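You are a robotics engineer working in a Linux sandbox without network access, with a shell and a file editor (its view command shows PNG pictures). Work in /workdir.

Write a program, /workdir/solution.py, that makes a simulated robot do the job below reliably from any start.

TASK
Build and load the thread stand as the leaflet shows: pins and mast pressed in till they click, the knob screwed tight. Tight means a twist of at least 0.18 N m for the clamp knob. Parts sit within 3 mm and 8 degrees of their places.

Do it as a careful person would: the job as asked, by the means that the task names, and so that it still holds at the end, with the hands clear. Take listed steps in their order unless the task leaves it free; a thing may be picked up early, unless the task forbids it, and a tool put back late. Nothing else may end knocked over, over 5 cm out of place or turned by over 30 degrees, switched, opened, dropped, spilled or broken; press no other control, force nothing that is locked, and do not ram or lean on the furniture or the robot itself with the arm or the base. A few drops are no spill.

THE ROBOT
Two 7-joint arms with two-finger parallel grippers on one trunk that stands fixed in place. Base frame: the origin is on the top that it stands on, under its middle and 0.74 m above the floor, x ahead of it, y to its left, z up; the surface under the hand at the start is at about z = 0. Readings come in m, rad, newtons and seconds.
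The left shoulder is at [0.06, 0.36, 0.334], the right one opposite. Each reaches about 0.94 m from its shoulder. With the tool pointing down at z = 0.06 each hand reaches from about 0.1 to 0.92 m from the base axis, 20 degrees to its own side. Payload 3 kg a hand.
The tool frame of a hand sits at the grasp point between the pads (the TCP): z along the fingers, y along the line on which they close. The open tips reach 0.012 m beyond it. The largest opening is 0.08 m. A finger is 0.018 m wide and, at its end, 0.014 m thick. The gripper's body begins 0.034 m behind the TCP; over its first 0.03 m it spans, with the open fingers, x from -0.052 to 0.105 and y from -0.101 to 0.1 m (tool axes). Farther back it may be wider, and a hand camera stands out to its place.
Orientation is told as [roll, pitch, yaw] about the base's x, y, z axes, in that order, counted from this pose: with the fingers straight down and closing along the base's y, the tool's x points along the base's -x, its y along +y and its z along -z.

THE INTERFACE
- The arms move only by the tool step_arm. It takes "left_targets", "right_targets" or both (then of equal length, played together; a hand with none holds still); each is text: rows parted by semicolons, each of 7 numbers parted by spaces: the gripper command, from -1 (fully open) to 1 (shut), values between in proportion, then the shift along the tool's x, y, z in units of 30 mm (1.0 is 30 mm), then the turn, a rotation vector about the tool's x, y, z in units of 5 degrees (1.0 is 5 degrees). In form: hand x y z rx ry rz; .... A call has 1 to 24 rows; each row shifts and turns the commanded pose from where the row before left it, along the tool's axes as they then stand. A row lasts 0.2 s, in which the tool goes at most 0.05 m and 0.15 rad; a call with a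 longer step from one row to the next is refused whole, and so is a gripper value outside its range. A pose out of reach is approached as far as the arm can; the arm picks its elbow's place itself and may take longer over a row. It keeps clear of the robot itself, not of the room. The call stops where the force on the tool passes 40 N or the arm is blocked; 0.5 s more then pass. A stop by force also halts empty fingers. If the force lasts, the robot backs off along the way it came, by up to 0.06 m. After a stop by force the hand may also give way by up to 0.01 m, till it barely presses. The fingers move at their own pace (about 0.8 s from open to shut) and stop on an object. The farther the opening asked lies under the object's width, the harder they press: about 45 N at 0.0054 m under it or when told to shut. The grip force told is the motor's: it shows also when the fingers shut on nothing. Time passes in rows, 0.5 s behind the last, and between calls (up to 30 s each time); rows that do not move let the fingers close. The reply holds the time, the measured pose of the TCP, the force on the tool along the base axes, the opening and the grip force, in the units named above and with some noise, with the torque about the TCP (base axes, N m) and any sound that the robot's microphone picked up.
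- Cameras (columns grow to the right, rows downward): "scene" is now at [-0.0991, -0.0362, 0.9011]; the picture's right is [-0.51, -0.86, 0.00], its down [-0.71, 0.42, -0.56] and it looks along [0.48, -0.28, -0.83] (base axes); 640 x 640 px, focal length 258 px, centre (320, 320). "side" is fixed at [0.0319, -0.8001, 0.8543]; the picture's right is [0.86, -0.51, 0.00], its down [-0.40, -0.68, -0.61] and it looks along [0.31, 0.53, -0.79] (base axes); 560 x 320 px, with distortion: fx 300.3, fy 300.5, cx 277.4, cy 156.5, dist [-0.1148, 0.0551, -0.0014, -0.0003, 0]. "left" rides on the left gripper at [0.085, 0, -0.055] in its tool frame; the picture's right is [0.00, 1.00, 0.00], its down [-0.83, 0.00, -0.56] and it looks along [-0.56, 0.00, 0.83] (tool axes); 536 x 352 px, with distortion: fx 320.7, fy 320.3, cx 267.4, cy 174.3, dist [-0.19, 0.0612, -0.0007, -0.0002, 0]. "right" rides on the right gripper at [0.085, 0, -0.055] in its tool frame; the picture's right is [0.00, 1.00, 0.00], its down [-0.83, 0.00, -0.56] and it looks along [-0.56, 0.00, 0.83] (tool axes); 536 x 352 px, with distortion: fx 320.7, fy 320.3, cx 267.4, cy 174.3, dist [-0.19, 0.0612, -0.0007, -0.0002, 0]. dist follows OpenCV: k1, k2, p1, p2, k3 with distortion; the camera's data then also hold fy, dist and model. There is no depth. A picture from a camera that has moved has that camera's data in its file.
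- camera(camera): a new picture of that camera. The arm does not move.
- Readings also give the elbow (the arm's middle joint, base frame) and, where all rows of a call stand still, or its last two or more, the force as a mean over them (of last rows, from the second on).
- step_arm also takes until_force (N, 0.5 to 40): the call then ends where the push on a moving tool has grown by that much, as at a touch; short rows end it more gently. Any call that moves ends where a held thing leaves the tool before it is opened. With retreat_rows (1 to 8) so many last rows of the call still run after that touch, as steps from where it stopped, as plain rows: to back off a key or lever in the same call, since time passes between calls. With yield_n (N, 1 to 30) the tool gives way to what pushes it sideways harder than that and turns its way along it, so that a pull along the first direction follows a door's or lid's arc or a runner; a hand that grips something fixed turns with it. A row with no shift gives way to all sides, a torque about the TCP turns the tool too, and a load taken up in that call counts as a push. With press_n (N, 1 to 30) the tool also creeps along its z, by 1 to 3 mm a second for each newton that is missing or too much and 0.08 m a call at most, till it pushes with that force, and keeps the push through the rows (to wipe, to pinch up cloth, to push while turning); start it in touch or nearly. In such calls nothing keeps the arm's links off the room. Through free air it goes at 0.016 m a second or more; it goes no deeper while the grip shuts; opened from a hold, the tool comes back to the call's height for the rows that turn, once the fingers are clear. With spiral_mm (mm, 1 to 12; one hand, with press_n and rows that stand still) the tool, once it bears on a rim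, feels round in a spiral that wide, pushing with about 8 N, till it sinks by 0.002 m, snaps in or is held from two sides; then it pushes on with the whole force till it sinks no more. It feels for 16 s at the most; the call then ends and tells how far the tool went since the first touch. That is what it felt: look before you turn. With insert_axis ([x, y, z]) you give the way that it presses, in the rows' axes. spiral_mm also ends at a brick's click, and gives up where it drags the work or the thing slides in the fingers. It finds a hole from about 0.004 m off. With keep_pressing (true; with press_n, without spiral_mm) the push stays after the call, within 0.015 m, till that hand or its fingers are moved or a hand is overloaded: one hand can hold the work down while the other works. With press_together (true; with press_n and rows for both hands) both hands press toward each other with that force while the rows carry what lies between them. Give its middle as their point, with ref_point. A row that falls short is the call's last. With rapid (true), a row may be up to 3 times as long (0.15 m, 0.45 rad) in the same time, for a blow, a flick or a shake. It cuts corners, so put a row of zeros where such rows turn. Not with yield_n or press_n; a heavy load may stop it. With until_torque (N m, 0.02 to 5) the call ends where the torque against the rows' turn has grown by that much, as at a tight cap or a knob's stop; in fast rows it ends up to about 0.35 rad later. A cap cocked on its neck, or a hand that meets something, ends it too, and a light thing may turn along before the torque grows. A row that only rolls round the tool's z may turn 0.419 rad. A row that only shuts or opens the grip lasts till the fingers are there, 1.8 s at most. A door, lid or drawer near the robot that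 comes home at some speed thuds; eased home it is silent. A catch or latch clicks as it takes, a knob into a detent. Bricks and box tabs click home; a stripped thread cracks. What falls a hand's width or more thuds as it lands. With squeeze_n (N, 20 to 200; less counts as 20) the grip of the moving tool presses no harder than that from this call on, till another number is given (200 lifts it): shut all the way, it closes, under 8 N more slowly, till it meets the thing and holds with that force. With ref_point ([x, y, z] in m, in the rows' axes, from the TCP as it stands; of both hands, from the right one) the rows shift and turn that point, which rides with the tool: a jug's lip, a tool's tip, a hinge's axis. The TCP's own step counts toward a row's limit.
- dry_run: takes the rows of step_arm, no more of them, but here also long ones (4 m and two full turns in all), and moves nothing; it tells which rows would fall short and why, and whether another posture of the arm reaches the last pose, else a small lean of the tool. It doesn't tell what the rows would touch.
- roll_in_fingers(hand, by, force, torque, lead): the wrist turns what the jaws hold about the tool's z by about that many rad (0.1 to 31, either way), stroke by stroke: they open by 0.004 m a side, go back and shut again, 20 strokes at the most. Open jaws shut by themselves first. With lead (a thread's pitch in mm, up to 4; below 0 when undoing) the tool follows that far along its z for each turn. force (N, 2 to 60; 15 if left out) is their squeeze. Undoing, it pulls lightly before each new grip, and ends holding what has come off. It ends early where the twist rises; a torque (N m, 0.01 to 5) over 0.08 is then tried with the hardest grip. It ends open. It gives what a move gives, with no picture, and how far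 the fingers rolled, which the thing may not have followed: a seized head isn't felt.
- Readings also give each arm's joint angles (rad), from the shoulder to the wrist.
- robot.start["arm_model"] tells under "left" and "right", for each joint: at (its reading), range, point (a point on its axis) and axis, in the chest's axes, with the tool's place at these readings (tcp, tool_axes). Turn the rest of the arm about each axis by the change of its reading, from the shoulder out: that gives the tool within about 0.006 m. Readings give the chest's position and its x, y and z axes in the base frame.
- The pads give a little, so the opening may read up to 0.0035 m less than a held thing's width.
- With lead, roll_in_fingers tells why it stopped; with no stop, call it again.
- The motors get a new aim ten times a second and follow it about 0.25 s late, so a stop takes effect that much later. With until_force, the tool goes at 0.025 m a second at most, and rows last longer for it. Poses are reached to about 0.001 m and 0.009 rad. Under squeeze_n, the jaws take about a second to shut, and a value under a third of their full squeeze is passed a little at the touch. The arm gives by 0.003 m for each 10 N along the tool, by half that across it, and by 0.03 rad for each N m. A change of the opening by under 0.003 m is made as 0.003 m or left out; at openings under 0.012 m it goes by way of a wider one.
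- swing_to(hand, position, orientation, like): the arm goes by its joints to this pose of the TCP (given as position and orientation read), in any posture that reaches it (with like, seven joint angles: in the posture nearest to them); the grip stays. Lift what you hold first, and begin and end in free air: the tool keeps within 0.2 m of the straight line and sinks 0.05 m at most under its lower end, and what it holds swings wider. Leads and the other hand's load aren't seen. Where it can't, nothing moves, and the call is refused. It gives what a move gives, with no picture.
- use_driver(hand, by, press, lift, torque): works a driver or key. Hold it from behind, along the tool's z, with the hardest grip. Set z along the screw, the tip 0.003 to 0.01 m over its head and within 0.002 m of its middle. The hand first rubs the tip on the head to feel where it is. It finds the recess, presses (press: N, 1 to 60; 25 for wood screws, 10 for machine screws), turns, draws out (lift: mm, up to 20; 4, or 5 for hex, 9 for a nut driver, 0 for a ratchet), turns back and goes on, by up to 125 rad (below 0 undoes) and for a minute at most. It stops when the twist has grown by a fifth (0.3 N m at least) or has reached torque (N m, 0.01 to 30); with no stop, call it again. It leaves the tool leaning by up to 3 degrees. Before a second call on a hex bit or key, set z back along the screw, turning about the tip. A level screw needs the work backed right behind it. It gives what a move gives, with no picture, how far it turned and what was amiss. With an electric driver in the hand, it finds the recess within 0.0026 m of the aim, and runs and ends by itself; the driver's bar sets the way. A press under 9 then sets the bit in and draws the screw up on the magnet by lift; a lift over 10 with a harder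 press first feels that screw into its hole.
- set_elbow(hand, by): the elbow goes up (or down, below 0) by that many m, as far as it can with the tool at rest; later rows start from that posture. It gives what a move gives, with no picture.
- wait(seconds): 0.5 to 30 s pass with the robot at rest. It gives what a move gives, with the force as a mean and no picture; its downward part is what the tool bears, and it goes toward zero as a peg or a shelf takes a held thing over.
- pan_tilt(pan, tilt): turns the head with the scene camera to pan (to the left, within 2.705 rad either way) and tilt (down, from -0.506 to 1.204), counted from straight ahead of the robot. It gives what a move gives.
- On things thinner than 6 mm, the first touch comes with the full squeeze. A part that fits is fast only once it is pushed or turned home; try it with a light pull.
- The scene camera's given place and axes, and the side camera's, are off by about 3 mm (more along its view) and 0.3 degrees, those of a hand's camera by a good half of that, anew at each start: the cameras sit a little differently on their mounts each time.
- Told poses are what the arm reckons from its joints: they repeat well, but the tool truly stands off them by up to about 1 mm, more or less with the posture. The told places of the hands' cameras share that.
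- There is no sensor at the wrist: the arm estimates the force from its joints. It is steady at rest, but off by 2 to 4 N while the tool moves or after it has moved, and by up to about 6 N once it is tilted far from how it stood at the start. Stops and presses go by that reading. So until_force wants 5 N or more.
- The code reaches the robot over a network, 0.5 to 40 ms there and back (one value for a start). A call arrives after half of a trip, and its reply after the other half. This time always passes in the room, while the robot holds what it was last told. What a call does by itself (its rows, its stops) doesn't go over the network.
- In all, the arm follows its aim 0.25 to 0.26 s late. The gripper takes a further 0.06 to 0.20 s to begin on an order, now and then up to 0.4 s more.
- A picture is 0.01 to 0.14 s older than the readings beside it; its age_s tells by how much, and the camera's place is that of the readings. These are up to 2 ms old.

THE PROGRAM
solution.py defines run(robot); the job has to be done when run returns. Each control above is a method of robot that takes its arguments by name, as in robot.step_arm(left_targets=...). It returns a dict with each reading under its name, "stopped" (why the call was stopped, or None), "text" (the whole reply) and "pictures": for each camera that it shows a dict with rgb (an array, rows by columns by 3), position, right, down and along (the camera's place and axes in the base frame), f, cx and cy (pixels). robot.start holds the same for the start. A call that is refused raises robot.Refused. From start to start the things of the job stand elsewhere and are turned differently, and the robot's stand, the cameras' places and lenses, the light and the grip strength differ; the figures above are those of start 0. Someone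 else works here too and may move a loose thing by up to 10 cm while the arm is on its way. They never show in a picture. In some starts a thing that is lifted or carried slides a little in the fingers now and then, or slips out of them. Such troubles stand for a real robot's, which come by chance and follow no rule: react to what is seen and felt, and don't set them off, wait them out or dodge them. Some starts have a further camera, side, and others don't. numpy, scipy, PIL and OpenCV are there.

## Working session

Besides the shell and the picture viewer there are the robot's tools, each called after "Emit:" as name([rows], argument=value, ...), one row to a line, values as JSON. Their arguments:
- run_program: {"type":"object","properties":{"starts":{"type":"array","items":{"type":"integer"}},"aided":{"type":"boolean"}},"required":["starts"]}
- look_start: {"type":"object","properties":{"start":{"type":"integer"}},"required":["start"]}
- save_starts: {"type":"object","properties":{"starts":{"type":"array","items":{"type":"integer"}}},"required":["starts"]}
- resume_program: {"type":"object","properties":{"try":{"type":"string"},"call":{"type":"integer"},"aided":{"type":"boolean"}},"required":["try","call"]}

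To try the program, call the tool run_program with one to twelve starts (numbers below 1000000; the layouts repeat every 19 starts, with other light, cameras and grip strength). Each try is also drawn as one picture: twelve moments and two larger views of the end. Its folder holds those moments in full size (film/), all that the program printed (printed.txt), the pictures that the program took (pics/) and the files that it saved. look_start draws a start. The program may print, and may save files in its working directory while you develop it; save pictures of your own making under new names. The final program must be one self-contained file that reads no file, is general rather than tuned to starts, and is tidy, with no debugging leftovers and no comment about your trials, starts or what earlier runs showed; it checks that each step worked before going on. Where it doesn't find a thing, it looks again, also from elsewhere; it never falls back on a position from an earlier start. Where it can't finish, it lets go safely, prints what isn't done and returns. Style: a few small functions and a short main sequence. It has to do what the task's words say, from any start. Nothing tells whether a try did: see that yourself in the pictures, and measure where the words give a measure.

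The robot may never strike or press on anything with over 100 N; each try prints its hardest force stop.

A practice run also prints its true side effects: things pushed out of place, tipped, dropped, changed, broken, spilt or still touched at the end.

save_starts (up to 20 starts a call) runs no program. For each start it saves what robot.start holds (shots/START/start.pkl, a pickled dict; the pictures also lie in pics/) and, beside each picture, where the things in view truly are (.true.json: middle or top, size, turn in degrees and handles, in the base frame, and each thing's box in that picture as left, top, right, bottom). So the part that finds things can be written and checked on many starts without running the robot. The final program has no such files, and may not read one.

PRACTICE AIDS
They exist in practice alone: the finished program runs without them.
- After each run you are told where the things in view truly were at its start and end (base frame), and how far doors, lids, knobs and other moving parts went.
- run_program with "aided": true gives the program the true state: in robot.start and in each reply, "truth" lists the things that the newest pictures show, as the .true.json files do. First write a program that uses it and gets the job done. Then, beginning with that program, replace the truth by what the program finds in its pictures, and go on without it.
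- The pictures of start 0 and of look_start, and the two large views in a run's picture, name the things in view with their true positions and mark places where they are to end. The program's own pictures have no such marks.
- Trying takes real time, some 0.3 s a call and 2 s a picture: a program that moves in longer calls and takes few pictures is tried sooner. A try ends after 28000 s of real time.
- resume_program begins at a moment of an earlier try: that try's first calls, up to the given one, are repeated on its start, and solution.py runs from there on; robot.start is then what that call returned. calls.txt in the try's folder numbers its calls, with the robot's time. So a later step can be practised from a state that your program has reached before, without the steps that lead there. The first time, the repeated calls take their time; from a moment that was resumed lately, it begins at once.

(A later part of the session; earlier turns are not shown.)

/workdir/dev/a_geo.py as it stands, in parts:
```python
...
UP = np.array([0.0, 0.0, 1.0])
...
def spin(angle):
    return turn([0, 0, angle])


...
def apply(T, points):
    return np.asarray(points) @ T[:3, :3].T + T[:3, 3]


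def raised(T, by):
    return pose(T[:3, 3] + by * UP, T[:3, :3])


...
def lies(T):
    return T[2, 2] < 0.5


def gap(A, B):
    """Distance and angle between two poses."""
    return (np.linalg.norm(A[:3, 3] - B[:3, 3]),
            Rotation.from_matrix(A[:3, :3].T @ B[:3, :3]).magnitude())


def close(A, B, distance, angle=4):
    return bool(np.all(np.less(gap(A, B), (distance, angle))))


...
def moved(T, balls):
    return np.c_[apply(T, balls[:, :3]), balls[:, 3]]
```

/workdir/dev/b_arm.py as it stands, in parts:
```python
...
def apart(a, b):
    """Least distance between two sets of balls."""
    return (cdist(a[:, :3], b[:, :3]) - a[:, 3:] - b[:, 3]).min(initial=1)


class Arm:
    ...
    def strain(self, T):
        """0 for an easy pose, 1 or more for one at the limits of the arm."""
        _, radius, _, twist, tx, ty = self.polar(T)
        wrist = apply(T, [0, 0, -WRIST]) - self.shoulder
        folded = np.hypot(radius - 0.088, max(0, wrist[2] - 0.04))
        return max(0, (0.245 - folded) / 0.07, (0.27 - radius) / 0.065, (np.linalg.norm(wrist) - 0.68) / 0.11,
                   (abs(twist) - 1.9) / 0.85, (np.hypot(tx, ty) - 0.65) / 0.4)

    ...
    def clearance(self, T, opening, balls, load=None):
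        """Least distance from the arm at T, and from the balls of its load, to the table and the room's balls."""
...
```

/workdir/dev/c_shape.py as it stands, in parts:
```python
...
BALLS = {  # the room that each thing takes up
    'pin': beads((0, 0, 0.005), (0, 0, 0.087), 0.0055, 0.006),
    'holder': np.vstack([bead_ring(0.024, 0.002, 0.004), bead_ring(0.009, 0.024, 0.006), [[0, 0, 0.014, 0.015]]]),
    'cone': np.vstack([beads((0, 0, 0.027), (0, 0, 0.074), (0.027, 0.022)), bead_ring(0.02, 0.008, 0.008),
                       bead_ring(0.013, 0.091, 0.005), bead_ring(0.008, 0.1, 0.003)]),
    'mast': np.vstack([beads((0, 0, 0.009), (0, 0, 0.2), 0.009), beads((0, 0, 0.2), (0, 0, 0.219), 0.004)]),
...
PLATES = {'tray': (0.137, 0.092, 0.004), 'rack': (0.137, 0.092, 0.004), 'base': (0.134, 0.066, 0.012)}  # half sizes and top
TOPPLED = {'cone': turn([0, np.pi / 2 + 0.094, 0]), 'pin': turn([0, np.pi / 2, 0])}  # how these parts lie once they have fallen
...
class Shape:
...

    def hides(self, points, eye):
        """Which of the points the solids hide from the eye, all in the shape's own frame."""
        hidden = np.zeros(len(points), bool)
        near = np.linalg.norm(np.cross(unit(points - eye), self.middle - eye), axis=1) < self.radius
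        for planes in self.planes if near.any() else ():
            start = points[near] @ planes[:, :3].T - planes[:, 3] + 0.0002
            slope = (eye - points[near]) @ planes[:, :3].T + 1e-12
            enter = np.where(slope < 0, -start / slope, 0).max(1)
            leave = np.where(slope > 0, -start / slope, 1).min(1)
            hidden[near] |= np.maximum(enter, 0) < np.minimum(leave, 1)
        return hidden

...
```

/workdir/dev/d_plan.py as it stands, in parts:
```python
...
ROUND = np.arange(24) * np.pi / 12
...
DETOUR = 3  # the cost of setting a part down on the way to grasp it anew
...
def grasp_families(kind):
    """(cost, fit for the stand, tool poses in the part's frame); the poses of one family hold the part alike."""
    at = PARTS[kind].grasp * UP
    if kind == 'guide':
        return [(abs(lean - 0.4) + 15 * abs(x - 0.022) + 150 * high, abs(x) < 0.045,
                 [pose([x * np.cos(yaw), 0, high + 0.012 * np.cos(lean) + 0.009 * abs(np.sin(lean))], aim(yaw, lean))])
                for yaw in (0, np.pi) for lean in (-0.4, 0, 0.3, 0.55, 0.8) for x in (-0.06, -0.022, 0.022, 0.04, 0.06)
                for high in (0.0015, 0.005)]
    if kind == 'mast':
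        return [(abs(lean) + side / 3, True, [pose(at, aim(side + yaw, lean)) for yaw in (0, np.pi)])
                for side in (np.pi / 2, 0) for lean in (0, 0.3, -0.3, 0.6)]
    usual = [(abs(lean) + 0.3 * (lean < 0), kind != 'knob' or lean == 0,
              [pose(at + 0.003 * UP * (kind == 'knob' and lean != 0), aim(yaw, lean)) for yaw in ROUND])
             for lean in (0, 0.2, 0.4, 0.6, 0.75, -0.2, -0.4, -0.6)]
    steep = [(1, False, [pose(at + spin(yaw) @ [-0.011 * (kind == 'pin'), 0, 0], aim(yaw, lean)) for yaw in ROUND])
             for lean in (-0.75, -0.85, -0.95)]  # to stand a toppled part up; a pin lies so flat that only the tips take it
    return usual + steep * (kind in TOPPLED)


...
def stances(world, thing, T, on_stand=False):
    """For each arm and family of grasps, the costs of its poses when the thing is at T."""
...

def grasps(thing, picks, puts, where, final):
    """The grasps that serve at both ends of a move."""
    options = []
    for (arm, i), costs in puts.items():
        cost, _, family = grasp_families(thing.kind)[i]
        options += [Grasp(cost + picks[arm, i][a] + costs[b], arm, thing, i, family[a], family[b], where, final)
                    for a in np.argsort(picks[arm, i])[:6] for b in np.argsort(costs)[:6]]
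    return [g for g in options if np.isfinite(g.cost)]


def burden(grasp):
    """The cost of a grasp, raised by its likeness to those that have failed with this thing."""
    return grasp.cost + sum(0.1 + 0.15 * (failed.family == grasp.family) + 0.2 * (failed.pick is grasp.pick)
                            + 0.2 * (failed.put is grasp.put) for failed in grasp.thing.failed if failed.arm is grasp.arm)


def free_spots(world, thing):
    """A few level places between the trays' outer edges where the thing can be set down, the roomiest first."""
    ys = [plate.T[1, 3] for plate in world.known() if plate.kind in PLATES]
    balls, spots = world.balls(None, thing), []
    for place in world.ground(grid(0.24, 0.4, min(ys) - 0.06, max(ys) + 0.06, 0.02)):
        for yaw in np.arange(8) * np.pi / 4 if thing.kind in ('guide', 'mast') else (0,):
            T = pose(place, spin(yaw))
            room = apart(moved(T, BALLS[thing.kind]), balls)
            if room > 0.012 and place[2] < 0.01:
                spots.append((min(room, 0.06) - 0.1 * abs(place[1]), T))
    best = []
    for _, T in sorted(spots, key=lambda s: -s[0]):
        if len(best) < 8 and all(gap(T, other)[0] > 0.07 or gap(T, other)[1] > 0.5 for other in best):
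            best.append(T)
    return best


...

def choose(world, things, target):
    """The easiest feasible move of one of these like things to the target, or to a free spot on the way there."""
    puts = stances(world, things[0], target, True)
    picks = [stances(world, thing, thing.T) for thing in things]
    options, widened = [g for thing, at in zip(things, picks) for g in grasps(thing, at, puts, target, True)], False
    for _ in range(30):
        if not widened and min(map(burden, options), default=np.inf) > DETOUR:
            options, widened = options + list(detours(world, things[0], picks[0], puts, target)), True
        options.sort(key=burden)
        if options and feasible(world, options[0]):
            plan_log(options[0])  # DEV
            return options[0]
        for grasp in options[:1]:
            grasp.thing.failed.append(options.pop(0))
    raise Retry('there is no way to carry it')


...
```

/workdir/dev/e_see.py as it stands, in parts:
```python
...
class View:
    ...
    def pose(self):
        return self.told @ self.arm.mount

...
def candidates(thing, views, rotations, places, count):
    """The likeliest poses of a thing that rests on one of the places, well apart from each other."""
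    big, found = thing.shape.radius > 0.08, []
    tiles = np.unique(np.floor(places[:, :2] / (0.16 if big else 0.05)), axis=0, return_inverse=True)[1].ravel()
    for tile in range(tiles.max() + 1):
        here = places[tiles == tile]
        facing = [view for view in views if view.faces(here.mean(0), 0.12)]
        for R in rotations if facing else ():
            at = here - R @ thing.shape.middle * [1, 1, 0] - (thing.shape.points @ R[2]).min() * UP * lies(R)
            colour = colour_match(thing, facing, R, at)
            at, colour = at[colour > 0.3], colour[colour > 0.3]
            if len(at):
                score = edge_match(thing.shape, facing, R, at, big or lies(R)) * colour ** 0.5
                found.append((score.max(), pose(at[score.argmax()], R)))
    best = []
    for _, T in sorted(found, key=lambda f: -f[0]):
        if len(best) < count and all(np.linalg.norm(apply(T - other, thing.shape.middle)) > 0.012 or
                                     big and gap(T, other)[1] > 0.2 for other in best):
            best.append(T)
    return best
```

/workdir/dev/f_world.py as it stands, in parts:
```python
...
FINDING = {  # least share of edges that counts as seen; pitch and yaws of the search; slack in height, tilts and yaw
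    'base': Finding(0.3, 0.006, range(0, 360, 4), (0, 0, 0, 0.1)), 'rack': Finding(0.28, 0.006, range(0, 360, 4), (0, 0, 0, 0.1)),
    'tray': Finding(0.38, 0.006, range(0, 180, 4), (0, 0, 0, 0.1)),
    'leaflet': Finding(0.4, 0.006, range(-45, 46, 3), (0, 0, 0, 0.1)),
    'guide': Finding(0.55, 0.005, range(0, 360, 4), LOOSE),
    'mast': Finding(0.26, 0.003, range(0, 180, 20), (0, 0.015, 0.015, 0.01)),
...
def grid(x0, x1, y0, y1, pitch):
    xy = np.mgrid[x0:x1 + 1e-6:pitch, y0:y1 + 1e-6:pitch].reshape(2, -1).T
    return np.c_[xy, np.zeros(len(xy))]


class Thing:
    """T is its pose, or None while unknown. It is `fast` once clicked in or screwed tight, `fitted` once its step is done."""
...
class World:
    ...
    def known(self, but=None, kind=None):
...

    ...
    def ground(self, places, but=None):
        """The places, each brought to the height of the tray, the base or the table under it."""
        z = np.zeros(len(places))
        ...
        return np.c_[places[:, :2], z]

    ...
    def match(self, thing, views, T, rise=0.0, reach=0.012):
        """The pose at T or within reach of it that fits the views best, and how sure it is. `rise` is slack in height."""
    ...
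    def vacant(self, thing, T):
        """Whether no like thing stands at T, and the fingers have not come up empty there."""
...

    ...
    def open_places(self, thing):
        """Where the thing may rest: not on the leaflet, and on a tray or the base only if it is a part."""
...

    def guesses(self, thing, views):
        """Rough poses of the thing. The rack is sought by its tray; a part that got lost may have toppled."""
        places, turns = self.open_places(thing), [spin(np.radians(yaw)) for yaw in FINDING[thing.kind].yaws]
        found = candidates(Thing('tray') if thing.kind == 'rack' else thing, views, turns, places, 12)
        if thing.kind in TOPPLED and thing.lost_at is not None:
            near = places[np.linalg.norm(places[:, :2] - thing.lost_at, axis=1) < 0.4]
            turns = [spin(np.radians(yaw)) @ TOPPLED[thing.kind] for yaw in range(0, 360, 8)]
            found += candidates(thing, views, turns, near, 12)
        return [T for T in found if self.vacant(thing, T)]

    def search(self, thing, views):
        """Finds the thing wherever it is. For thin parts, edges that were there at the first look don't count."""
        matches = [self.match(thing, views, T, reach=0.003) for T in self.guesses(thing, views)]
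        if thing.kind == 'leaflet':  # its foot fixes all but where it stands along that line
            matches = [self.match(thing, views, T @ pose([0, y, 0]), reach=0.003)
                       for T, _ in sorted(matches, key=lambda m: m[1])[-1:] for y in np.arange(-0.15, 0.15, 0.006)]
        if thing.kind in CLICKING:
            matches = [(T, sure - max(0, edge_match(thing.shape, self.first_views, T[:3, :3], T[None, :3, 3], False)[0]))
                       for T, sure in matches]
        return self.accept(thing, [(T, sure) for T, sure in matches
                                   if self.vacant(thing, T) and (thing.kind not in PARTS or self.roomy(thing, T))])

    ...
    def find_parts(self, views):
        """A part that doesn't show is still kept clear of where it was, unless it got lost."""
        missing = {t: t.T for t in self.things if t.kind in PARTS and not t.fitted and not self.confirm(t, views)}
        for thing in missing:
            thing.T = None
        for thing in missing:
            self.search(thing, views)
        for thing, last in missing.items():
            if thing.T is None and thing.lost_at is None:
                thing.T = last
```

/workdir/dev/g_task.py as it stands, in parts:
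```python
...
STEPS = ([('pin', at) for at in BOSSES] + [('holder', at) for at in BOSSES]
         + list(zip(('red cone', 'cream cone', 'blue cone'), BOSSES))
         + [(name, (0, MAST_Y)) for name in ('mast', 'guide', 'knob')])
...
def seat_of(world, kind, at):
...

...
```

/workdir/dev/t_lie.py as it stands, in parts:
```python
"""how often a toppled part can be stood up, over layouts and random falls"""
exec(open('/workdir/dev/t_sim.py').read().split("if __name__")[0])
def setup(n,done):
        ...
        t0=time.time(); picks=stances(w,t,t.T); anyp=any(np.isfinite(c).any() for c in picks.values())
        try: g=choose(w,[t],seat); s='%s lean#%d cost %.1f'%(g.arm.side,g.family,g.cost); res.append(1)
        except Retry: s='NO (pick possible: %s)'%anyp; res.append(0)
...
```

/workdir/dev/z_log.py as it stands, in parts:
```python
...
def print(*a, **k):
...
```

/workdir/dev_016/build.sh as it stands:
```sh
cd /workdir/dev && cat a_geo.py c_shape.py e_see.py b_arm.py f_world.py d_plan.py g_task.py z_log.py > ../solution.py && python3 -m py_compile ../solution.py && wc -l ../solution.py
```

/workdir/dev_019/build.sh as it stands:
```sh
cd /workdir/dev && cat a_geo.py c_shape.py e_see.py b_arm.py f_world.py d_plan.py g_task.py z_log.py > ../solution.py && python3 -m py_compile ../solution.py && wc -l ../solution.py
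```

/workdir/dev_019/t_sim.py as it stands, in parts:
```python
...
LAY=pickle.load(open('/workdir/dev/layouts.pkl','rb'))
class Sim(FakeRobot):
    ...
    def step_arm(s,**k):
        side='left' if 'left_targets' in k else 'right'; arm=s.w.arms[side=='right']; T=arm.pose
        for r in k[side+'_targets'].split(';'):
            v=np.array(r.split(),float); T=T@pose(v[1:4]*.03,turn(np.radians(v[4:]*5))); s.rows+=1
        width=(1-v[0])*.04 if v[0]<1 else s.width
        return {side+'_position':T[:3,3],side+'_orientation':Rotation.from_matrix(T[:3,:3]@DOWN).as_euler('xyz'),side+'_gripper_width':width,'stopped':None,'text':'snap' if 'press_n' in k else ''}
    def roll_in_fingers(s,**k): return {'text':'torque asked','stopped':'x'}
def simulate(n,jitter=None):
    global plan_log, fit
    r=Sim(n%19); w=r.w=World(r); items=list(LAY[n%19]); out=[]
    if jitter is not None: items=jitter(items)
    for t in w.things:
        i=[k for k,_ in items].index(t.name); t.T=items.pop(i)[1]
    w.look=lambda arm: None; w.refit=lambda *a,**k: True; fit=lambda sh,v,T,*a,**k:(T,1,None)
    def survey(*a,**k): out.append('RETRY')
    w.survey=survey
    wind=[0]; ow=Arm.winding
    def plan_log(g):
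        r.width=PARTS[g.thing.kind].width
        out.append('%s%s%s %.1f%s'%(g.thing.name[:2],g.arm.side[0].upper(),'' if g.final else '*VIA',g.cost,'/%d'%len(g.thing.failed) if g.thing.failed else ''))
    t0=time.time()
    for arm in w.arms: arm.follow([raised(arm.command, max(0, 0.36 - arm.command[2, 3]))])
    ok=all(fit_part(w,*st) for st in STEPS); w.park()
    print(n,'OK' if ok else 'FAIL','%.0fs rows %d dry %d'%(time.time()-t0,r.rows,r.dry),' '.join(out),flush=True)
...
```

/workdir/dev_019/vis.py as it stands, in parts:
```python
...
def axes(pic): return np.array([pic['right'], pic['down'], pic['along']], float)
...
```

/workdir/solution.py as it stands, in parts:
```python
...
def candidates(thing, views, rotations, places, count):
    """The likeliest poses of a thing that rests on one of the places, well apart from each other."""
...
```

```bash
cd /workdir; cp -r dev dev_020a 2>/dev/null; python - <<'EOF'
import re
def sub(f,a,b,c=1):
    s=open(f).read(); assert s.count(a)>=1,(f,a); open(f,'w').write(s.replace(a,b) if c==0 else s.replace(a,b,c))
sub('dev/c_shape.py','''    def hides(self, points, eye):''','''    def resting(self, R):
        """Where its frame is, seen from the ground under its middle, when it rests with these axes."""
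        return -R @ self.middle * [1, 1, 0] - (self.points @ R[2]).min() * UP * lies(R)

    def hides(self, points, eye):''')
sub('dev/e_see.py','''at = here - R @ thing.shape.middle * [1, 1, 0] - (thing.shape.points @ R[2]).min() * UP * lies(R)''','''at = here + thing.shape.resting(R)''')
sub('dev/d_plan.py','''             for lean in (-0.75, -0.85, -0.95)]  # to stand a toppled part up; a pin lies so flat that only the tips take it
''','''             for lean in (-0.75, -0.85, -0.95, -1.3, -1.6, 1.5, 1.9)]  # for a toppled part; a pin is taken with the very tips
''')
sub('dev/d_plan.py','''at + spin(yaw) @ [-0.011 * (kind == 'pin'), 0, 0]''','''at + spin(yaw) @ [0.011 * np.sign(lean) * (kind == 'pin'), 0, 0]''')
s=open('dev/d_plan.py').read()
i=s.index('def free_spots'); j=s.index('def choose')
s=s[:i]+'''def free_spots(world, thing, R):
    """A few level places between the trays' outer edges where the thing can rest with these axes, the roomiest first."""
    ys = [plate.T[1, 3] for plate in world.known() if plate.kind in PLATES]
    balls, spots = world.balls(None, thing), []
    for place in world.ground(grid(0.24, 0.4, min(ys) - 0.06, max(ys) + 0.06, 0.02)):
        for yaw in ROUND[::3] if thing.kind in ('guide', 'mast') or lies(R) else (0,):
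            T = pose(place + thing.shape.resting(spin(yaw) @ R), spin(yaw) @ R)
            room = apart(moved(T, BALLS[thing.kind]), balls)
            if room > 0.012 and place[2] < 0.01:
                spots.append((min(room, 0.06) - 0.1 * abs(place[1]), T))
    best = []
    for _, T in sorted(spots, key=lambda s: -s[0]):
        if len(best) < 8 + 16 * lies(R) and not any(close(T, other, 0.07, 0.5) for other in best):
            best.append(T)
    return best


def detours(world, thing, picks, puts):
    """Moves to free spots from which the thing can go on, with the later legs counted in their cost.
    A toppled part may have to be laid down elsewhere before it can be stood up."""
    goals = [(puts, 0)]
    for R in (np.eye(3), TOPPLED[thing.kind]) if lies(thing.T) else (np.eye(3),):
        later, goals = goals, []
        for spot in free_spots(world, thing, R):
            there = stances(world, thing, spot)
            onward = [rest + burden(grasp) for goal, rest in later for grasp in grasps(thing, there, goal)]
            if onward:
                goals.append((there, DETOUR + min(onward)))
                yield from (g._replace(cost=g.cost + goals[-1][1]) for g in grasps(thing, picks, there, spot))


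'''+s[j:]
s=s.replace("def grasps(thing, picks, puts, where, final):","def grasps(thing, picks, puts, where=None, final=False):")
s=s.replace("list(detours(world, things[0], picks[0], puts, target))","list(detours(world, things[0], picks[0], puts))")
open('dev/d_plan.py','w').write(s)
sub('dev/t_sim.py','''items=list(LAY[n%19]); out=[]''','''items=list(LAY[n%19]); out=[]; rack=[T for k,T in items if k=='rack'][0]
    items=[(k,T) for k,T in items if k!='tray' or gap(T,rack)[0]>.05]''')
sub('dev/t_sim.py',"""side+'_gripper_width':width,""","""side+'_gripper_width':width,side+'_gripper_force':20*(v[0]>=1),""")
sub('dev/t_lie.py',"s='%s lean#%d cost %.1f'%(g.arm.side,g.family,g.cost)","s='%s lean#%d cost %.1f %s'%(g.arm.side,g.family,g.cost,'LAY' if lies(g.where) else '')")
EOF
export OMP_NUM_THREADS=1 OPENBLAS_NUM_THREADS=1; (timeout 560 python dev/t_lie.py cone 1 16 > v/lie_cone.txt 2>&1 &); timeout 560 python dev/t_lie.py pin 1 16; sleep 5; cat v/lie_cone.txt
```

```text
8 pin [ 0.24 -0.07  0.02]  153 NO (pick possible: False) 20s
5 pin [ 0.39 -0.1   0.  ] -169 right lean#13 cost 11.0 LAY 20s
16 pin [ 0.28 -0.09  0.02]   53 right lean#9 cost 5.7  19s
10 pin [ 0.38 -0.29  0.01]  114 NO (pick possible: False) 19s
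0 pin [ 0.27 -0.49  0.01]   93 NO (pick possible: False) 17s
5 pin [ 0.26 -0.2   0.01]  -57 NO (pick possible: False) 18s
13 pin [0.38 0.   0.  ]   73 left lean#13 cost 9.5 LAY 19s
7 pin [ 0.25 -0.05  0.02] -110 left lean#12 cost 11.5 LAY 20s
11 pin [ 0.3  -0.16  0.  ]   -3 NO (pick possible: False) 19s
12 pin [ 0.35 -0.23  0.01] -178 NO (pick possible: False) 17s
0 pin [ 0.26 -0.43  0.01]    1 NO (pick possible: False) 17s
7 pin [ 0.15 -0.09  0.  ]  -74 NO (pick possible: False) 19s
10 pin [ 0.34 -0.15  0.  ]  -77 left lean#12 cost 9.8 LAY 18s
15 pin [ 0.32 -0.25  0.01] -169 NO (pick possible: False) 17s
16 pin [ 0.27 -0.27  0.01]   57 NO (pick possible: False) 19s
0 pin [ 0.29 -0.35  0.02]  130 left lean#12 cost 14.2 LAY 18s
0.375
8 cream cone [0.32 0.23 0.03]  164 right lean#12 cost 10.2 LAY 20s
18 red cone [0.28 0.22 0.03]  101 NO (pick possible: False) 19s
9 cream cone [0.39 0.02 0.03]  166 right lean#10 cost 6.6  17s
6 red cone [0.29 0.2  0.03]  -64 left lean#9 cost 5.6  16s
1 blue cone [0.28 0.25 0.03]  102 right lean#12 cost 8.9 LAY 15s
8 red cone [0.31 0.27 0.03]   38 left lean#12 cost 11.0 LAY 17s
6 cream cone [0.32 0.25 0.03]  -47 left lean#9 cost 4.9  15s
6 cream cone [0.4  0.22 0.03]  -85 left lean#9 cost 6.2  15s
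3 blue cone [0.24 0.13 0.03]  165 right lean#12 cost 9.2 LAY 19s
4 cream cone [ 0.37 -0.1   0.02]   28 left lean#13 cost 10.4 LAY 18s
1 cream cone [0.42 0.25 0.03]  106 left lean#8 cost 6.0  15s
17 blue cone [0.26 0.38 0.03]   -3 left lean#10 cost 7.2  17s
12 blue cone [0.25 0.24 0.03] -178 right lean#12 cost 8.9 LAY 17s
0 red cone [ 0.35 -0.01  0.03]  160 left lean#11 cost 10.3 LAY 18s
13 red cone [0.24 0.28 0.03] -116 NO (pick possible: True) 21s
8 cream cone [0.4  0.3  0.03]   52 left lean#9 cost 5.7  19s
0.875
```

```bash
cd /workdir; cat > dev/t_lie3.py <<'EOF'
exec(open('/workdir/dev/t_lie.py').read().split("if __name__")[0])
rng=np.random.default_rng(1)
for i in range(16):
    n=rng.integers(19); done=rng.integers(3); r,w=setup(n,done); name,at=STEPS[done]
    t=[t for t in w.things if t.name==name and not t.fitted][0]; seat=seat_of(w,t.kind,at); home=t.T
    while True:
        p=home[:3,3]+(seat-home)[:3,3]*rng.random()**2+rng.normal(0,.05,3); R=spin(rng.uniform(0,6.3))@TOPPLED[t.kind]
        t.T=pose(w.ground(p[None])[0]+t.shape.resting(R),R)
        if apart(t.balls,w.balls(None,t))>0: break
    best=[]
    for arm in w.arms:
        for fi,(_,_,fam) in enumerate(grasp_families('pin')):
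            for G in fam:
                T=t.T@G
                if arm.strain(T)<1:
                    rooms={o.name:min(arm.clearance(raised(T,z),.032,o.balls) for z in (0,.02,.045,.06)) for o in w.known(t)}
                    k=min(rooms,key=rooms.get); best.append((round(rooms[k]*1e3,1),k,arm.side,fi))
    print(n,apply(t.T,t.shape.middle).round(2),sorted(best)[::-1][:3])
EOF
export OMP_NUM_THREADS=1 OPENBLAS_NUM_THREADS=1; python dev/t_lie3.py
```

```text
Traceback (most recent call last):
  File "/workdir/dev/t_lie3.py", line 1, in <module>
    exec(open('/workdir/dev/t_lie.py').read().split("if __name__")[0])
    ~~~~^^^^^^^^^^^^^^^^^^^^^^^^^^^^^^^^^^^^^^^^^^^^^^^^^^^^^^^^^^^^^^
  File "<string>", line 2
    exec(open('/workdir/dev/t_sim.py').read().split("
                                                    ^
SyntaxError: unterminated string literal (detected at line 2)
```

```bash
cd /workdir; sed -i '1s/.*/exec(open("\/workdir\/dev\/t_lie.py").read().split("\\nif __name__")[0])/' dev/t_lie3.py; export OMP_NUM_THREADS=1 OPENBLAS_NUM_THREADS=1; python dev/t_lie3.py
```

```text
8 [ 0.24 -0.07  0.02] [(np.float64(-0.7), 'base', 'right', 14), (np.float64(-0.7), 'base', 'left', 14), (np.float64(-1.3), 'base', 'right', 12)]
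5 [ 0.39 -0.1   0.  ] [(np.float64(9.0), 'base', 'right', 13), (np.float64(9.0), 'base', 'left', 13), (np.float64(3.9), 'base', 'right', 11)]
16 [ 0.28 -0.09  0.02] [(np.float64(5.4), 'base', 'right', 10), (np.float64(5.4), 'base', 'left', 10), (np.float64(4.5), 'base', 'right', 9)]
10 [ 0.38 -0.29  0.01] [(np.float64(-2.7), 'rack', 'right', 8), (np.float64(-2.8), 'rack', 'right', 9), (np.float64(-3.2), 'rack', 'right', 10)]
0 [ 0.27 -0.49  0.01] [(np.float64(-8.4), 'rack', 'left', 10), (np.float64(-9.1), 'rack', 'right', 14), (np.float64(-11.5), 'rack', 'left', 10)]
5 [ 0.26 -0.2   0.01] [(np.float64(-2.4), 'rack', 'left', 14), (np.float64(-5.5), 'pin', 'left', 13), (np.float64(-5.5), 'pin', 'left', 12)]
13 [0.38 0.   0.  ] [(np.float64(17.2), 'base', 'left', 13), (np.float64(17.0), 'base', 'right', 12), (np.float64(15.1), 'base', 'left', 14)]
7 [ 0.25 -0.05  0.02] [(np.float64(4.2), 'base', 'right', 13), (np.float64(4.2), 'base', 'right', 11), (np.float64(4.2), 'base', 'left', 11)]
11 [ 0.3  -0.16  0.  ] [(np.float64(0.9), 'rack', 'right', 14), (np.float64(0.9), 'rack', 'left', 14), (np.float64(0.5), 'rack', 'right', 14)]
12 [ 0.35 -0.23  0.01] [(np.float64(0.6), 'rack', 'left', 13), (np.float64(-3.0), 'rack', 'right', 14), (np.float64(-3.0), 'rack', 'right', 13)]
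0 [ 0.26 -0.43  0.01] [(np.float64(-4.3), 'rack', 'left', 14), (np.float64(-4.5), 'rack', 'left', 12), (np.float64(-4.9), 'rack', 'left', 13)]
7 [ 0.15 -0.09  0.  ] [(np.float64(-0.4), 'rack', 'left', 12), (np.float64(-0.7), 'rack', 'right', 14), (np.float64(-0.7), 'rack', 'left', 14)]
10 [ 0.34 -0.15  0.  ] [(np.float64(10.5), 'rack', 'right', 12), (np.float64(10.5), 'rack', 'left', 12), (np.float64(10.0), 'rack', 'right', 12)]
15 [ 0.32 -0.25  0.01] [(np.float64(-2.6), 'guide', 'left', 9), (np.float64(-3.3), 'guide', 'right', 12), (np.float64(-3.3), 'guide', 'left', 13)]
16 [ 0.27 -0.27  0.01] [(np.float64(-4.9), 'rack', 'left', 14), (np.float64(-5.5), 'pin', 'right', 11), (np.float64(-5.5), 'pin', 'right', 10)]
0 [ 0.29 -0.35  0.02] [(np.float64(3.6), 'base', 'left', 11), (np.float64(3.5), 'base', 'right', 12), (np.float64(3.5), 'base', 'left', 12)]
```

```bash
cd /workdir; for r in runs/01[2-9]_* runs/020_*; do s=$(grep -h -E "slipped|no longer|not in sight" $r/printed.txt 2>/dev/null | awk '!s[$0]++' | cut -c1-40 | tr '\n' ';'); t=$(grep -h -c thud $r/log.txt 2>/dev/null); echo "${r:5} thud=$t $s"; done
```

```text
012_start100 thud= 
012_start101 thud= 
012_start102 thud= 
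012_start103 thud= 
012_start104 thud= 
012_start105 thud= 
013_start100 thud=0 mast: the mast is no longer where it was;
013_start105 thud=0 pin: the pin is no longer where it was;
014_start114 thud=1 guide: it is no longer where it was;
014_start117 thud=0 
014_start121 thud=0 mast: the base is no longer where it was;mast: it is no longer where it was;
014_start122 thud=0 
014_start123 thud=0 knob: it is no longer where it was;
014_start127 thud=0 
014_start128 thud=0 guide: the mast is no longer where it wa;
014_start132 thud=0 blue cone: the base is no longer where i;
015_start127 thud=0 
016_start133 thud=0 
016_start136 thud=0 
016_start137 thud=0 
016_start138 thud=0 holder: it is no longer where it was;
016_start140 thud=0 blue cone: it slipped out of the fingers;
016_start141 thud=0 
016_start142 thud=0 
016_start146 thud=0 mast: it slipped out of the fingers;
016_start147 thud=0 red cone: it slipped out of the fingers;
016_start150 thud=0 
017_start153 thud=0 cream cone: it slipped out of the finger;
017_start154 thud=0 cream cone: it slipped out of the finger;
017_start156 thud=1 guide: it slipped out of the fingers;
017_start158 thud=0 
017_start162 thud=0 
017_start163 thud=0 
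017_start164 thud=0 
017_start167 thud=1 blue cone: it slipped out of the fingers;
017_start168 thud=0 
017_start170 thud=0 holder: it slipped out of the fingers;
018_start162 thud= 
019_start1006 thud= holder: it slipped out of the fingers;
019_start1007 thud= knob: the knob is not in sight;knob: it is no longer where it was;
019_start1008 thud= guide: it slipped out of the fingers;
019_start1009 thud= 
019_start1010 thud= knob: the knob is not in sight;knob: it is no longer where it was;
019_start1011 thud= blue cone: it slipped out of the fingers;mast: it is no longer where it was;mast: the mast is not in sight;
019_start1012 thud= holder: it is no longer where it was;
019_start1013 thud= cream cone: it slipped out of the finger;cream cone: the cream cone is not in sig;
019_start1014 thud= knob: the knob is not in sight;
019_start1015 thud= 
020_start1007 thud=1 red cone: it slipped out of the fingers;
020_start1010 thud=0 
020_start1011 thud=1 red cone: it slipped out of the fingers;red cone: the red cone is not in sight;    raise Retry('the %s is not in sight';<run_path>.Retry: the red cone is not in;
020_start1012 thud=0 holder: it is no longer where it was;
020_start1013 thud=0 
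020_start1014 thud=0 
```

```bash
cd /workdir; for r in runs/016_start140 runs/016_start146 runs/016_start147 runs/017_start153 runs/017_start154 runs/017_start156 runs/017_start167 runs/017_start170 runs/020_start1007 runs/020_start1011; do echo "== $r"; grep -B3 "left the tool" $r/calls_full.txt | python3 -c "
import sys,re
for l in sys.stdin:
    m=re.match(r'(\S+) (\S+) (\S+) (\{.*?\}) (\[.*?\]) (\[.*?\]) (\[.*?\]) (\S+) (\S+) (\[.*?\]) (\[.*?\]) (.*)',l)
    if m: g=m.groups(); print(g[0],g[1],g[3][:25],g[4],g[5],g[7],g[8],g[11][:60])
"; done; grep -h slid runs/017_*/log.txt runs/020_*/log.txt | awk '{printf "%s ", $NF*1000}'
```

```text
== runs/016_start140
418.7 step_arm {'until_force': 10} [0.4079, 0.2895, 0.0856] [0.004, 0.002, -1.054] 0.0721 0.0 []
419.6 step_arm {'until_force': 10} [0.4089, 0.2899, 0.0784] [0.004, 0.002, -1.054] 0.0721 0.1 []
421.3 step_arm {'squeeze_n': 20} [0.4087, 0.2898, 0.0783] [0.002, 0.0, -1.054] 0.0442 18.4 []
422.7 step_arm {} [0.4083, 0.2895, 0.1278] [0.007, -0.004, -1.054] 0.0319 0.0 ['stopped in row 5 (left hand): the held thing left the tool
== runs/016_start146
791.2 step_arm {'until_force': 10} [0.428, -0.1519, 0.2034] [0.011, -0.006, 1.524] 0.0396 0.0 []
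792.2 step_arm {'until_force': 10} [0.43, -0.1524, 0.1959] [0.009, -0.006, 1.524] 0.0396 0.1 []
793.3 step_arm {'squeeze_n': 200} [0.43, -0.1524, 0.196] [0.009, -0.006, 1.524] 0.01 26.3 []
794.8 step_arm {} [0.4298, -0.1524, 0.2466] [0.009, -0.006, 1.524] 0.0 20.4 ['stopped in row 5 (right hand): the held thing left the too
== runs/016_start147
464.5 step_arm {'until_force': 10} [0.3247, 0.1749, 0.086] [0.005, 0.002, -0.789] 0.0725 0.0 []
465.4 step_arm {'until_force': 10} [0.3244, 0.1755, 0.0779] [0.003, 0.002, -0.787] 0.0725 0.0 []
467.8 step_arm {'squeeze_n': 20} [0.3242, 0.1752, 0.0778] [0.005, 0.002, -0.787] 0.0445 20.6 []
469.7 step_arm {} [0.3244, 0.1751, 0.1219] [0.004, 0.003, -0.791] 0.025 0.1 ['stopped in row 5 (left hand): the held thing left the tool
== runs/017_start153
403.8 step_arm {'until_force': 10} [0.4315, 0.2688, 0.0862] [-0.001, -0.004, -1.056] 0.0719 0.0 []
404.7 step_arm {'until_force': 10} [0.4307, 0.269, 0.0778] [-0.002, -0.003, -1.054] 0.0719 0.1 []
407.1 step_arm {'squeeze_n': 20} [0.4306, 0.2689, 0.0777] [-0.001, -0.003, -1.056] 0.0439 21.4 []
408.8 step_arm {} [0.4302, 0.2691, 0.1277] [-0.002, -0.003, -1.054] 0.039 0.1 ['stopped in row 5 (left hand): the held thing left the tool
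== runs/017_start154
403.8 step_arm {'until_force': 10} [0.4212, 0.271, 0.0859] [-0.002, -0.002, -1.041] 0.0724 0.1 []
404.7 step_arm {'until_force': 10} [0.4223, 0.271, 0.078] [-0.002, -0.002, -1.042] 0.0724 0.1 []
407.0 step_arm {'squeeze_n': 20} [0.422, 0.2709, 0.0782] [-0.002, -0.002, -1.042] 0.0438 16.8 []
408.5 step_arm {} [0.4215, 0.271, 0.1274] [-0.002, -0.002, -1.042] 0.036 0.0 ['stopped in row 5 (left hand): the held thing left the tool
== runs/017_start156
560.5 step_arm {'until_force': 10} [0.2277, -0.5388, 0.0279] [0.002, 0.534, -0.27] 0.04 0.1 []
561.4 step_arm {'squeeze_n': 200} [0.2278, -0.5388, 0.0279] [0.002, 0.534, -0.27] 0.0214 35.4 []
563.0 step_arm {} [0.228, -0.5384, 0.0775] [0.002, 0.534, -0.27] 0.0214 35.5 []
565.1 step_arm {} [0.2302, -0.5383, 0.2832] [0.0, 0.529, -0.269] 0.0 26.9 ['heard: thud', 'stopped in row 8 (right hand): the held thi
== runs/017_start167
413.0 step_arm {'until_force': 10} [0.2352, 0.3248, 0.0775] [-0.014, -0.197, 2.099] 0.0722 0.2 []
415.1 step_arm {'squeeze_n': 20} [0.2347, 0.3247, 0.0778] [-0.01, -0.197, 2.1] 0.0444 20.7 []
416.6 step_arm {} [0.2347, 0.3246, 0.1275] [-0.009, -0.197, 2.1] 0.0444 20.8 []
418.4 step_arm {} [0.2747, 0.3107, 0.2157] [-0.011, -0.164, 2.047] 0.0226 0.1 ['heard: thud', 'stopped in row 5 (right hand): the held thi
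== runs/017_start170
251.9 step_arm {'until_force': 10} [0.4272, 0.0596, 0.0297] [-0.002, 0.0, 2.36] 0.0461 0.1 []
252.8 step_arm {'until_force': 10} [0.4259, 0.0596, 0.0221] [-0.002, 0.0, 2.36] 0.0461 0.1 []
253.7 step_arm {'squeeze_n': 200} [0.4259, 0.0596, 0.0221] [-0.002, 0.0, 2.36] 0.0299 29.4 []
255.4 step_arm {} [0.4259, 0.0595, 0.0727] [-0.002, 0.0, 2.36] 0.0 19.0 ['stopped in row 5 (right hand): the held thing left the too
== runs/020_start1007
336.7 step_arm {'until_force': 10} [0.3262, 0.0734, 0.0864] [0.007, 0.005, -2.358] 0.0722 0.0 []
337.7 step_arm {'until_force': 10} [0.3258, 0.0736, 0.0775] [0.005, 0.007, -2.358] 0.0722 0.0 []
339.4 step_arm {'squeeze_n': 20} [0.3256, 0.0738, 0.0774] [0.005, 0.007, -2.358] 0.045 18.2 []
341.4 step_arm {} [0.3255, 0.0734, 0.1287] [0.007, 0.007, -2.358] 0.0332 0.1 ['stopped in row 5 (left hand): the held thing left the tool
== runs/020_start1011
462.7 step_arm {'until_force': 10} [0.3237, 0.0739, 0.0776] [0.007, 0.407, 0.532] 0.0718 0.1 []
464.2 step_arm {'squeeze_n': 20} [0.3239, 0.0738, 0.0775] [0.007, 0.407, 0.532] 0.0455 18.1 []
465.7 step_arm {} [0.3237, 0.0734, 0.1276] [0.007, 0.407, 0.532] 0.0455 17.6 []
467.6 step_arm {} [0.3292, 0.0112, 0.2335] [0.009, 0.403, 0.54] 0.0159 0.1 ['heard: thud', 'stopped in row 6 (right hand): the held thi
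0 0 -2.4 -2.9 0 -6.2 0 0 0 0 -6.2 -2.4 0 0 0 -2.9 0 -4.3 0 0 0 -1.9 0 -6.2 0 0 0 0 0 1 0 0 0 0 0 0 -4.3 0 0 0 -30 0 0 0 0 0 
```

```bash
cd /workdir; python - <<'EOF'
def sub(f,a,b,c=1):
    s=open(f).read(); assert s.count(a)>=1,(f,a); open(f,'w').write(s.replace(a,b,c))
s=open('dev/f_world.py').read()
i=s.index('    def guesses'); j=s.index("        if thing.kind == 'leaflet':  # its foot")
s=s[:i]+'''    def guesses(self, thing, views, toppled):
        """Rough poses of the thing. The rack is sought by its tray, a toppled part round where it got lost."""
        places, turns = self.open_places(thing), [spin(np.radians(yaw)) for yaw in FINDING[thing.kind].yaws]
        if toppled:
            places = places[np.linalg.norm(places[:, :2] - thing.lost_at, axis=1) < 0.4]
            turns = [spin(np.radians(yaw)) @ TOPPLED[thing.kind] for yaw in range(0, 360, 8)]
        found = candidates(Thing('tray') if thing.kind == 'rack' else thing, views, turns, places, 12)
        return [T for T in found if self.vacant(thing, T)]

    def search(self, thing, views, toppled=False):
        """Finds the thing wherever it is. For thin parts, edges that were there at the first look don't count."""
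        matches = [self.match(thing, views, T, reach=0.003) for T in self.guesses(thing, views, toppled)]
'''+s[j:]
s=s.replace('''        for thing in missing:
            self.search(thing, views)
''','''        for thing in missing:
            if not self.search(thing, views) and thing.kind in TOPPLED and thing.lost_at is not None:
                self.search(thing, views, toppled=True)
''')
open('dev/f_world.py','w').write(s)
EOF
sh dev/build.sh; python dev/inject.py runs/020_start1011/k043.pkl 6 "named['red cone'].lost_at = np.array([.32,.07]); world.survey()"; python -m py_compile solution.py
```

```text
1304 ../solution.py
```

Emit:
resume_program(try="020_start1011", call=389, aided=true)

```text
start 1011: the program ran to its end; ended at 1092 s after 350 calls; force stops 0; side effects: none; picture: runs/026_start1011/film.png
truly, at the start (base frame, m): thread stand base middle [0.327, -0.268, 0.019], turned -12.0 degrees; cone holder middle [0.235, -0.014, 0.019], turned -90.0 degrees; red thread cone middle [0.325, 0.074, 0.052], turned -90.0 degrees; cone holder middle [0.325, -0.014, 0.019], turned -90.0 degrees; cream thread cone middle [0.415, 0.074, 0.052], turned -90.0 degrees; cone holder middle [0.415, -0.014, 0.019], turned -90.0 degrees; blue thread cone middle [0.235, 0.074, 0.052], turned -90.0 degrees; thread guide middle [0.198, -0.56, 0.018], turned -16.0 degrees; spool pin middle [0.242, -0.463, 0.05], turned -87.0 degrees; spool pin middle [0.302, -0.46, 0.05], turned -87.0 degrees; spool pin middle [0.362, -0.456, 0.05], turned -87.0 degrees; guide mast middle [0.431, -0.453, 0.115], turned -87.0 degrees; clamp knob middle [0.446, -0.542, 0.013], turned -87.0 degrees; thread stand leaflet middle [0.595, -0.235, 0.133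], turned -90.0 degrees; pin tray middle [0.339, -0.503, 0.013], turned -87.0 degrees; cone tray middle [0.325, 0.03, 0.006], turned -90.0 degrees
truly, at the end (base frame, m): thread stand base middle [0.327, -0.268, 0.019], turned -12.0 degrees; cone holder middle [0.406, -0.305, 0.039], turned 107.0 degrees; red thread cone middle [0.24, -0.27, 0.077], turned 67.0 degrees; cone holder middle [0.24, -0.269, 0.039], turned 108.0 degrees; cream thread cone middle [0.324, -0.288, 0.077], turned -177.0 degrees; cone holder middle [0.323, -0.288, 0.039], turned -27.0 degrees; blue thread cone middle [0.407, -0.305, 0.077], turned 178.0 degrees; thread guide middle [0.33, -0.255, 0.218], turned -12.0 degrees; spool pin middle [0.323, -0.287, 0.058], turned 20.0 degrees; spool pin middle [0.24, -0.27, 0.058], turned 33.0 degrees; spool pin middle [0.406, -0.305, 0.058], turned 95.0 degrees; guide mast middle [0.336, -0.226, 0.123], turned 168.0 degrees; clamp knob middle [0.336, -0.226, 0.233], turned -26.0 degrees; teal towel middle [0.293, -0.763, 0.02], its own corners [[0.214, -0.78, 0.003], [0.319, -0.687, 0.004], [0.429, -0.787, 0.003], [0.23, -0.862, 0.005]], 31% lying open
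red cone: the fingers met something on their way to it
The thread stand is built and loaded.
fitted 12 real 1215 pics 42
```

```bash
cd /workdir; grep -v -E "see k.* (base|leaflet|tray|rack|mast|knob|guide|blue|cream)|dry " runs/026_start1011/log.txt | cut -c1-190 | head -70
```

```text
[ 518] views 9
[ 518]   see k010 red cone 0.01 NO  [0.3247, 0.0757, 0.004] yaw 0.0 tilt 0.0 err [22.7, -77.3, 22.0]
[ 518]   see k010 red cone 0.14 NO ['0.11'] [0.3098, 0.1293, 0.0] yaw 0.0 tilt 0.0 err [7.8, -23.7, 18.0]
[ 518]   see k010 red cone 0.59 ['0.21'] [0.3156, 0.1074, 0.0381] yaw -83.6 tilt 102.6 err [0.4, -0.6, -2.4]
[ 552] == red cone left cost 9.389 fails 5 VIA [ 0.4        -0.19462706  0.02861019] [-0.57, 0.35, 0.02, -0.01, -0.29, 0.1] [-1.0, 0.63, 0.02, 0.22, 0.0, 0.24]
[ 560]   see k011 red cone 0.63  [0.3155, 0.1079, 0.0413] yaw -72.9 tilt 104.8 err [0.2, -0.6, -1.0]
red cone: the fingers met something on their way to it
[ 569] RETRY
[ 602] views 9
[ 602]   see k020 red cone 0.62 ['0.02'] [0.3151, 0.1079, 0.041] yaw -62.9 tilt 105.0 err [0.1, -0.6, -1.4]
[ 626] == red cone left cost 10.0953 fails 6 VIA [ 0.4        -0.19439742  0.02861019] [-0.72, 0.3, 0.02, 0.23, 0.05, 0.07] [-1.07, 0.6, 0.02, 0.34, 0.26, 0.23]
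[ 634]   see k021 red cone 0.63  [0.3157, 0.1076, 0.0411] yaw -60.3 tilt 104.8 err [0.3, -1.0, -1.1]
[ 656]   see k022 red cone 0.62  [0.4045, -0.1939, 0.0261] yaw -19.6 tilt 95.5 err [0.7, -1.2, -1.6]
[ 682] == red cone right cost 5.7327 fails 6 VIA [ 0.4        -0.00322434  0.004     ] [0.85, 0.52, 0.02, -0.07, -0.01, 0.82] [0.6, 0.36, 0.08, -0.07, 0.0, -0.85]
[ 690]   see k023 red cone 0.72  [0.4045, -0.1939, 0.0268] yaw -15.8 tilt 94.6 err [0.6, -1.0, -0.1]
[ 709]   see k024 red cone 0.54  [0.4011, -0.003, 0.004] yaw 60.0 tilt 0.0 err [0.1, 2.0, 0.0]
[ 720] == red cone right cost 0.89 fails 14 direct [0.89, 0.38, 0.08, 1.98, -0.0, 0.6] [0.5, 0.32, 0.1, -0.71, -0.0, 0.6]
[ 736]   see k025 red cone 0.66  [0.4015, -0.0058, 0.004] yaw 60.0 tilt 0.0 err [0.5, -0.8, 0.0]
[ 751] slid -0.0052
[ 759] down [-0.5969, -0.5312, -0.7346] steps [[1.5,-1.2,-0.2],[-0.6,-0.9,0.1],[0.8,0.8,-0.6],[0.1,-0.2,1.0]]
[ 759] down [-0.5969, -0.5312, -0.7346]
[ 762]   see k027 red cone 0.67  [0.2394, -0.272, 0.0292] yaw -116.9 tilt 0.0 err [-0.6, -1.0, 0.2]
[ 771] == cream cone right cost 0.3097 fails 1 direct [0.94, 0.59, 0.08, 0.11, -0.0, 0.2] [0.27, 0.31, 0.1, -0.74, 0.0, 0.2]
[ 794] slid 0.0
[ 803] down [1.4121, 0.7795, -1.1] steps [[2.1,-0.9,0.6],[0.1,-0.2,-0.7],[0.1,0.9,0.2],[-0.5,-0.0,0.4]]
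[ 803] down [1.4121, 0.7795, -1.1]
[ 805] == blue cone right cost 0.0145 fails 0 direct [1.19, 0.47, 0.08, 0.12, 0.0, 0.0] [0.15, 0.35, 0.1, -0.36, 0.0, 0.0]
[ 823] slid -0.0052
[ 830] down [0.4551, 0.8071, -4.6359] steps [[0.1,0.3,-0.6],[-0.4,-0.6,0.3],[0.3,0.6,0.4],[0.5,0.8,-0.6]]
[ 830] down [0.4551, 0.8071, -4.6359]
[ 833] == mast right cost 0.1952 fails 0 direct [-0.25, 0.38, 0.2, 1.09, -0.0, 0.0] [0.45, 0.31, 0.2, -1.44, 0.0, 0.0]
[ 852] in hand [-0.4685, 0.6109, -0.0075]
[ 858] down [0.364, 0.1912, 0.9961] steps [[0.4,-1.0,-0.6],[0.3,0.2,0.2],[-0.5,0.1,0.3],[0.3,-0.5,-0.5]]
[ 861] step_arm ['heard: snap']
[ 866] == guide right cost 1.2753 fails 0 direct [-0.66, 0.34, 0.03, -0.39, 0.01, 0.52] [0.26, 0.42, 0.23, -1.25, 0.0, 0.55]
[ 883] in hand [0.1824, 0.248, -0.1841]
[ 890] down [0.1417, 0.2031, -2.0562] steps [[-2.6,0.8,-0.8],[0.1,0.6,0.0],[-0.2,-0.8,0.1],[0.4,0.2,-0.1]]
[ 890] down [0.1417, 0.2031, -2.0562]
[ 892] == knob right cost 1.2923 fails 0 direct [-0.44, 0.43, 0.02, -0.34, 0.0, 0.0] [0.45, 0.31, 0.25, 0.12, 0.0, 0.0]
[ 915] down [0.2189, 0.2898, 1.2002] steps [[-1.8,-0.9,-0.7],[-0.3,0.4,0.2],[0.5,-1.0,0.3],[-0.2,0.4,-0.7]]
[ 917] down [-0.0254, 0.4263, -0.8989]
[ 917] down [-0.0254, 0.4263, -0.8989]
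[ 967] roll 0.2418 False
[1010] roll 0.2441 False
[1061] roll 0.2414 False
[1084] roll 0.2427 True
The thread stand is built and loaded.
fitted 12 real 1215 pics 42
```

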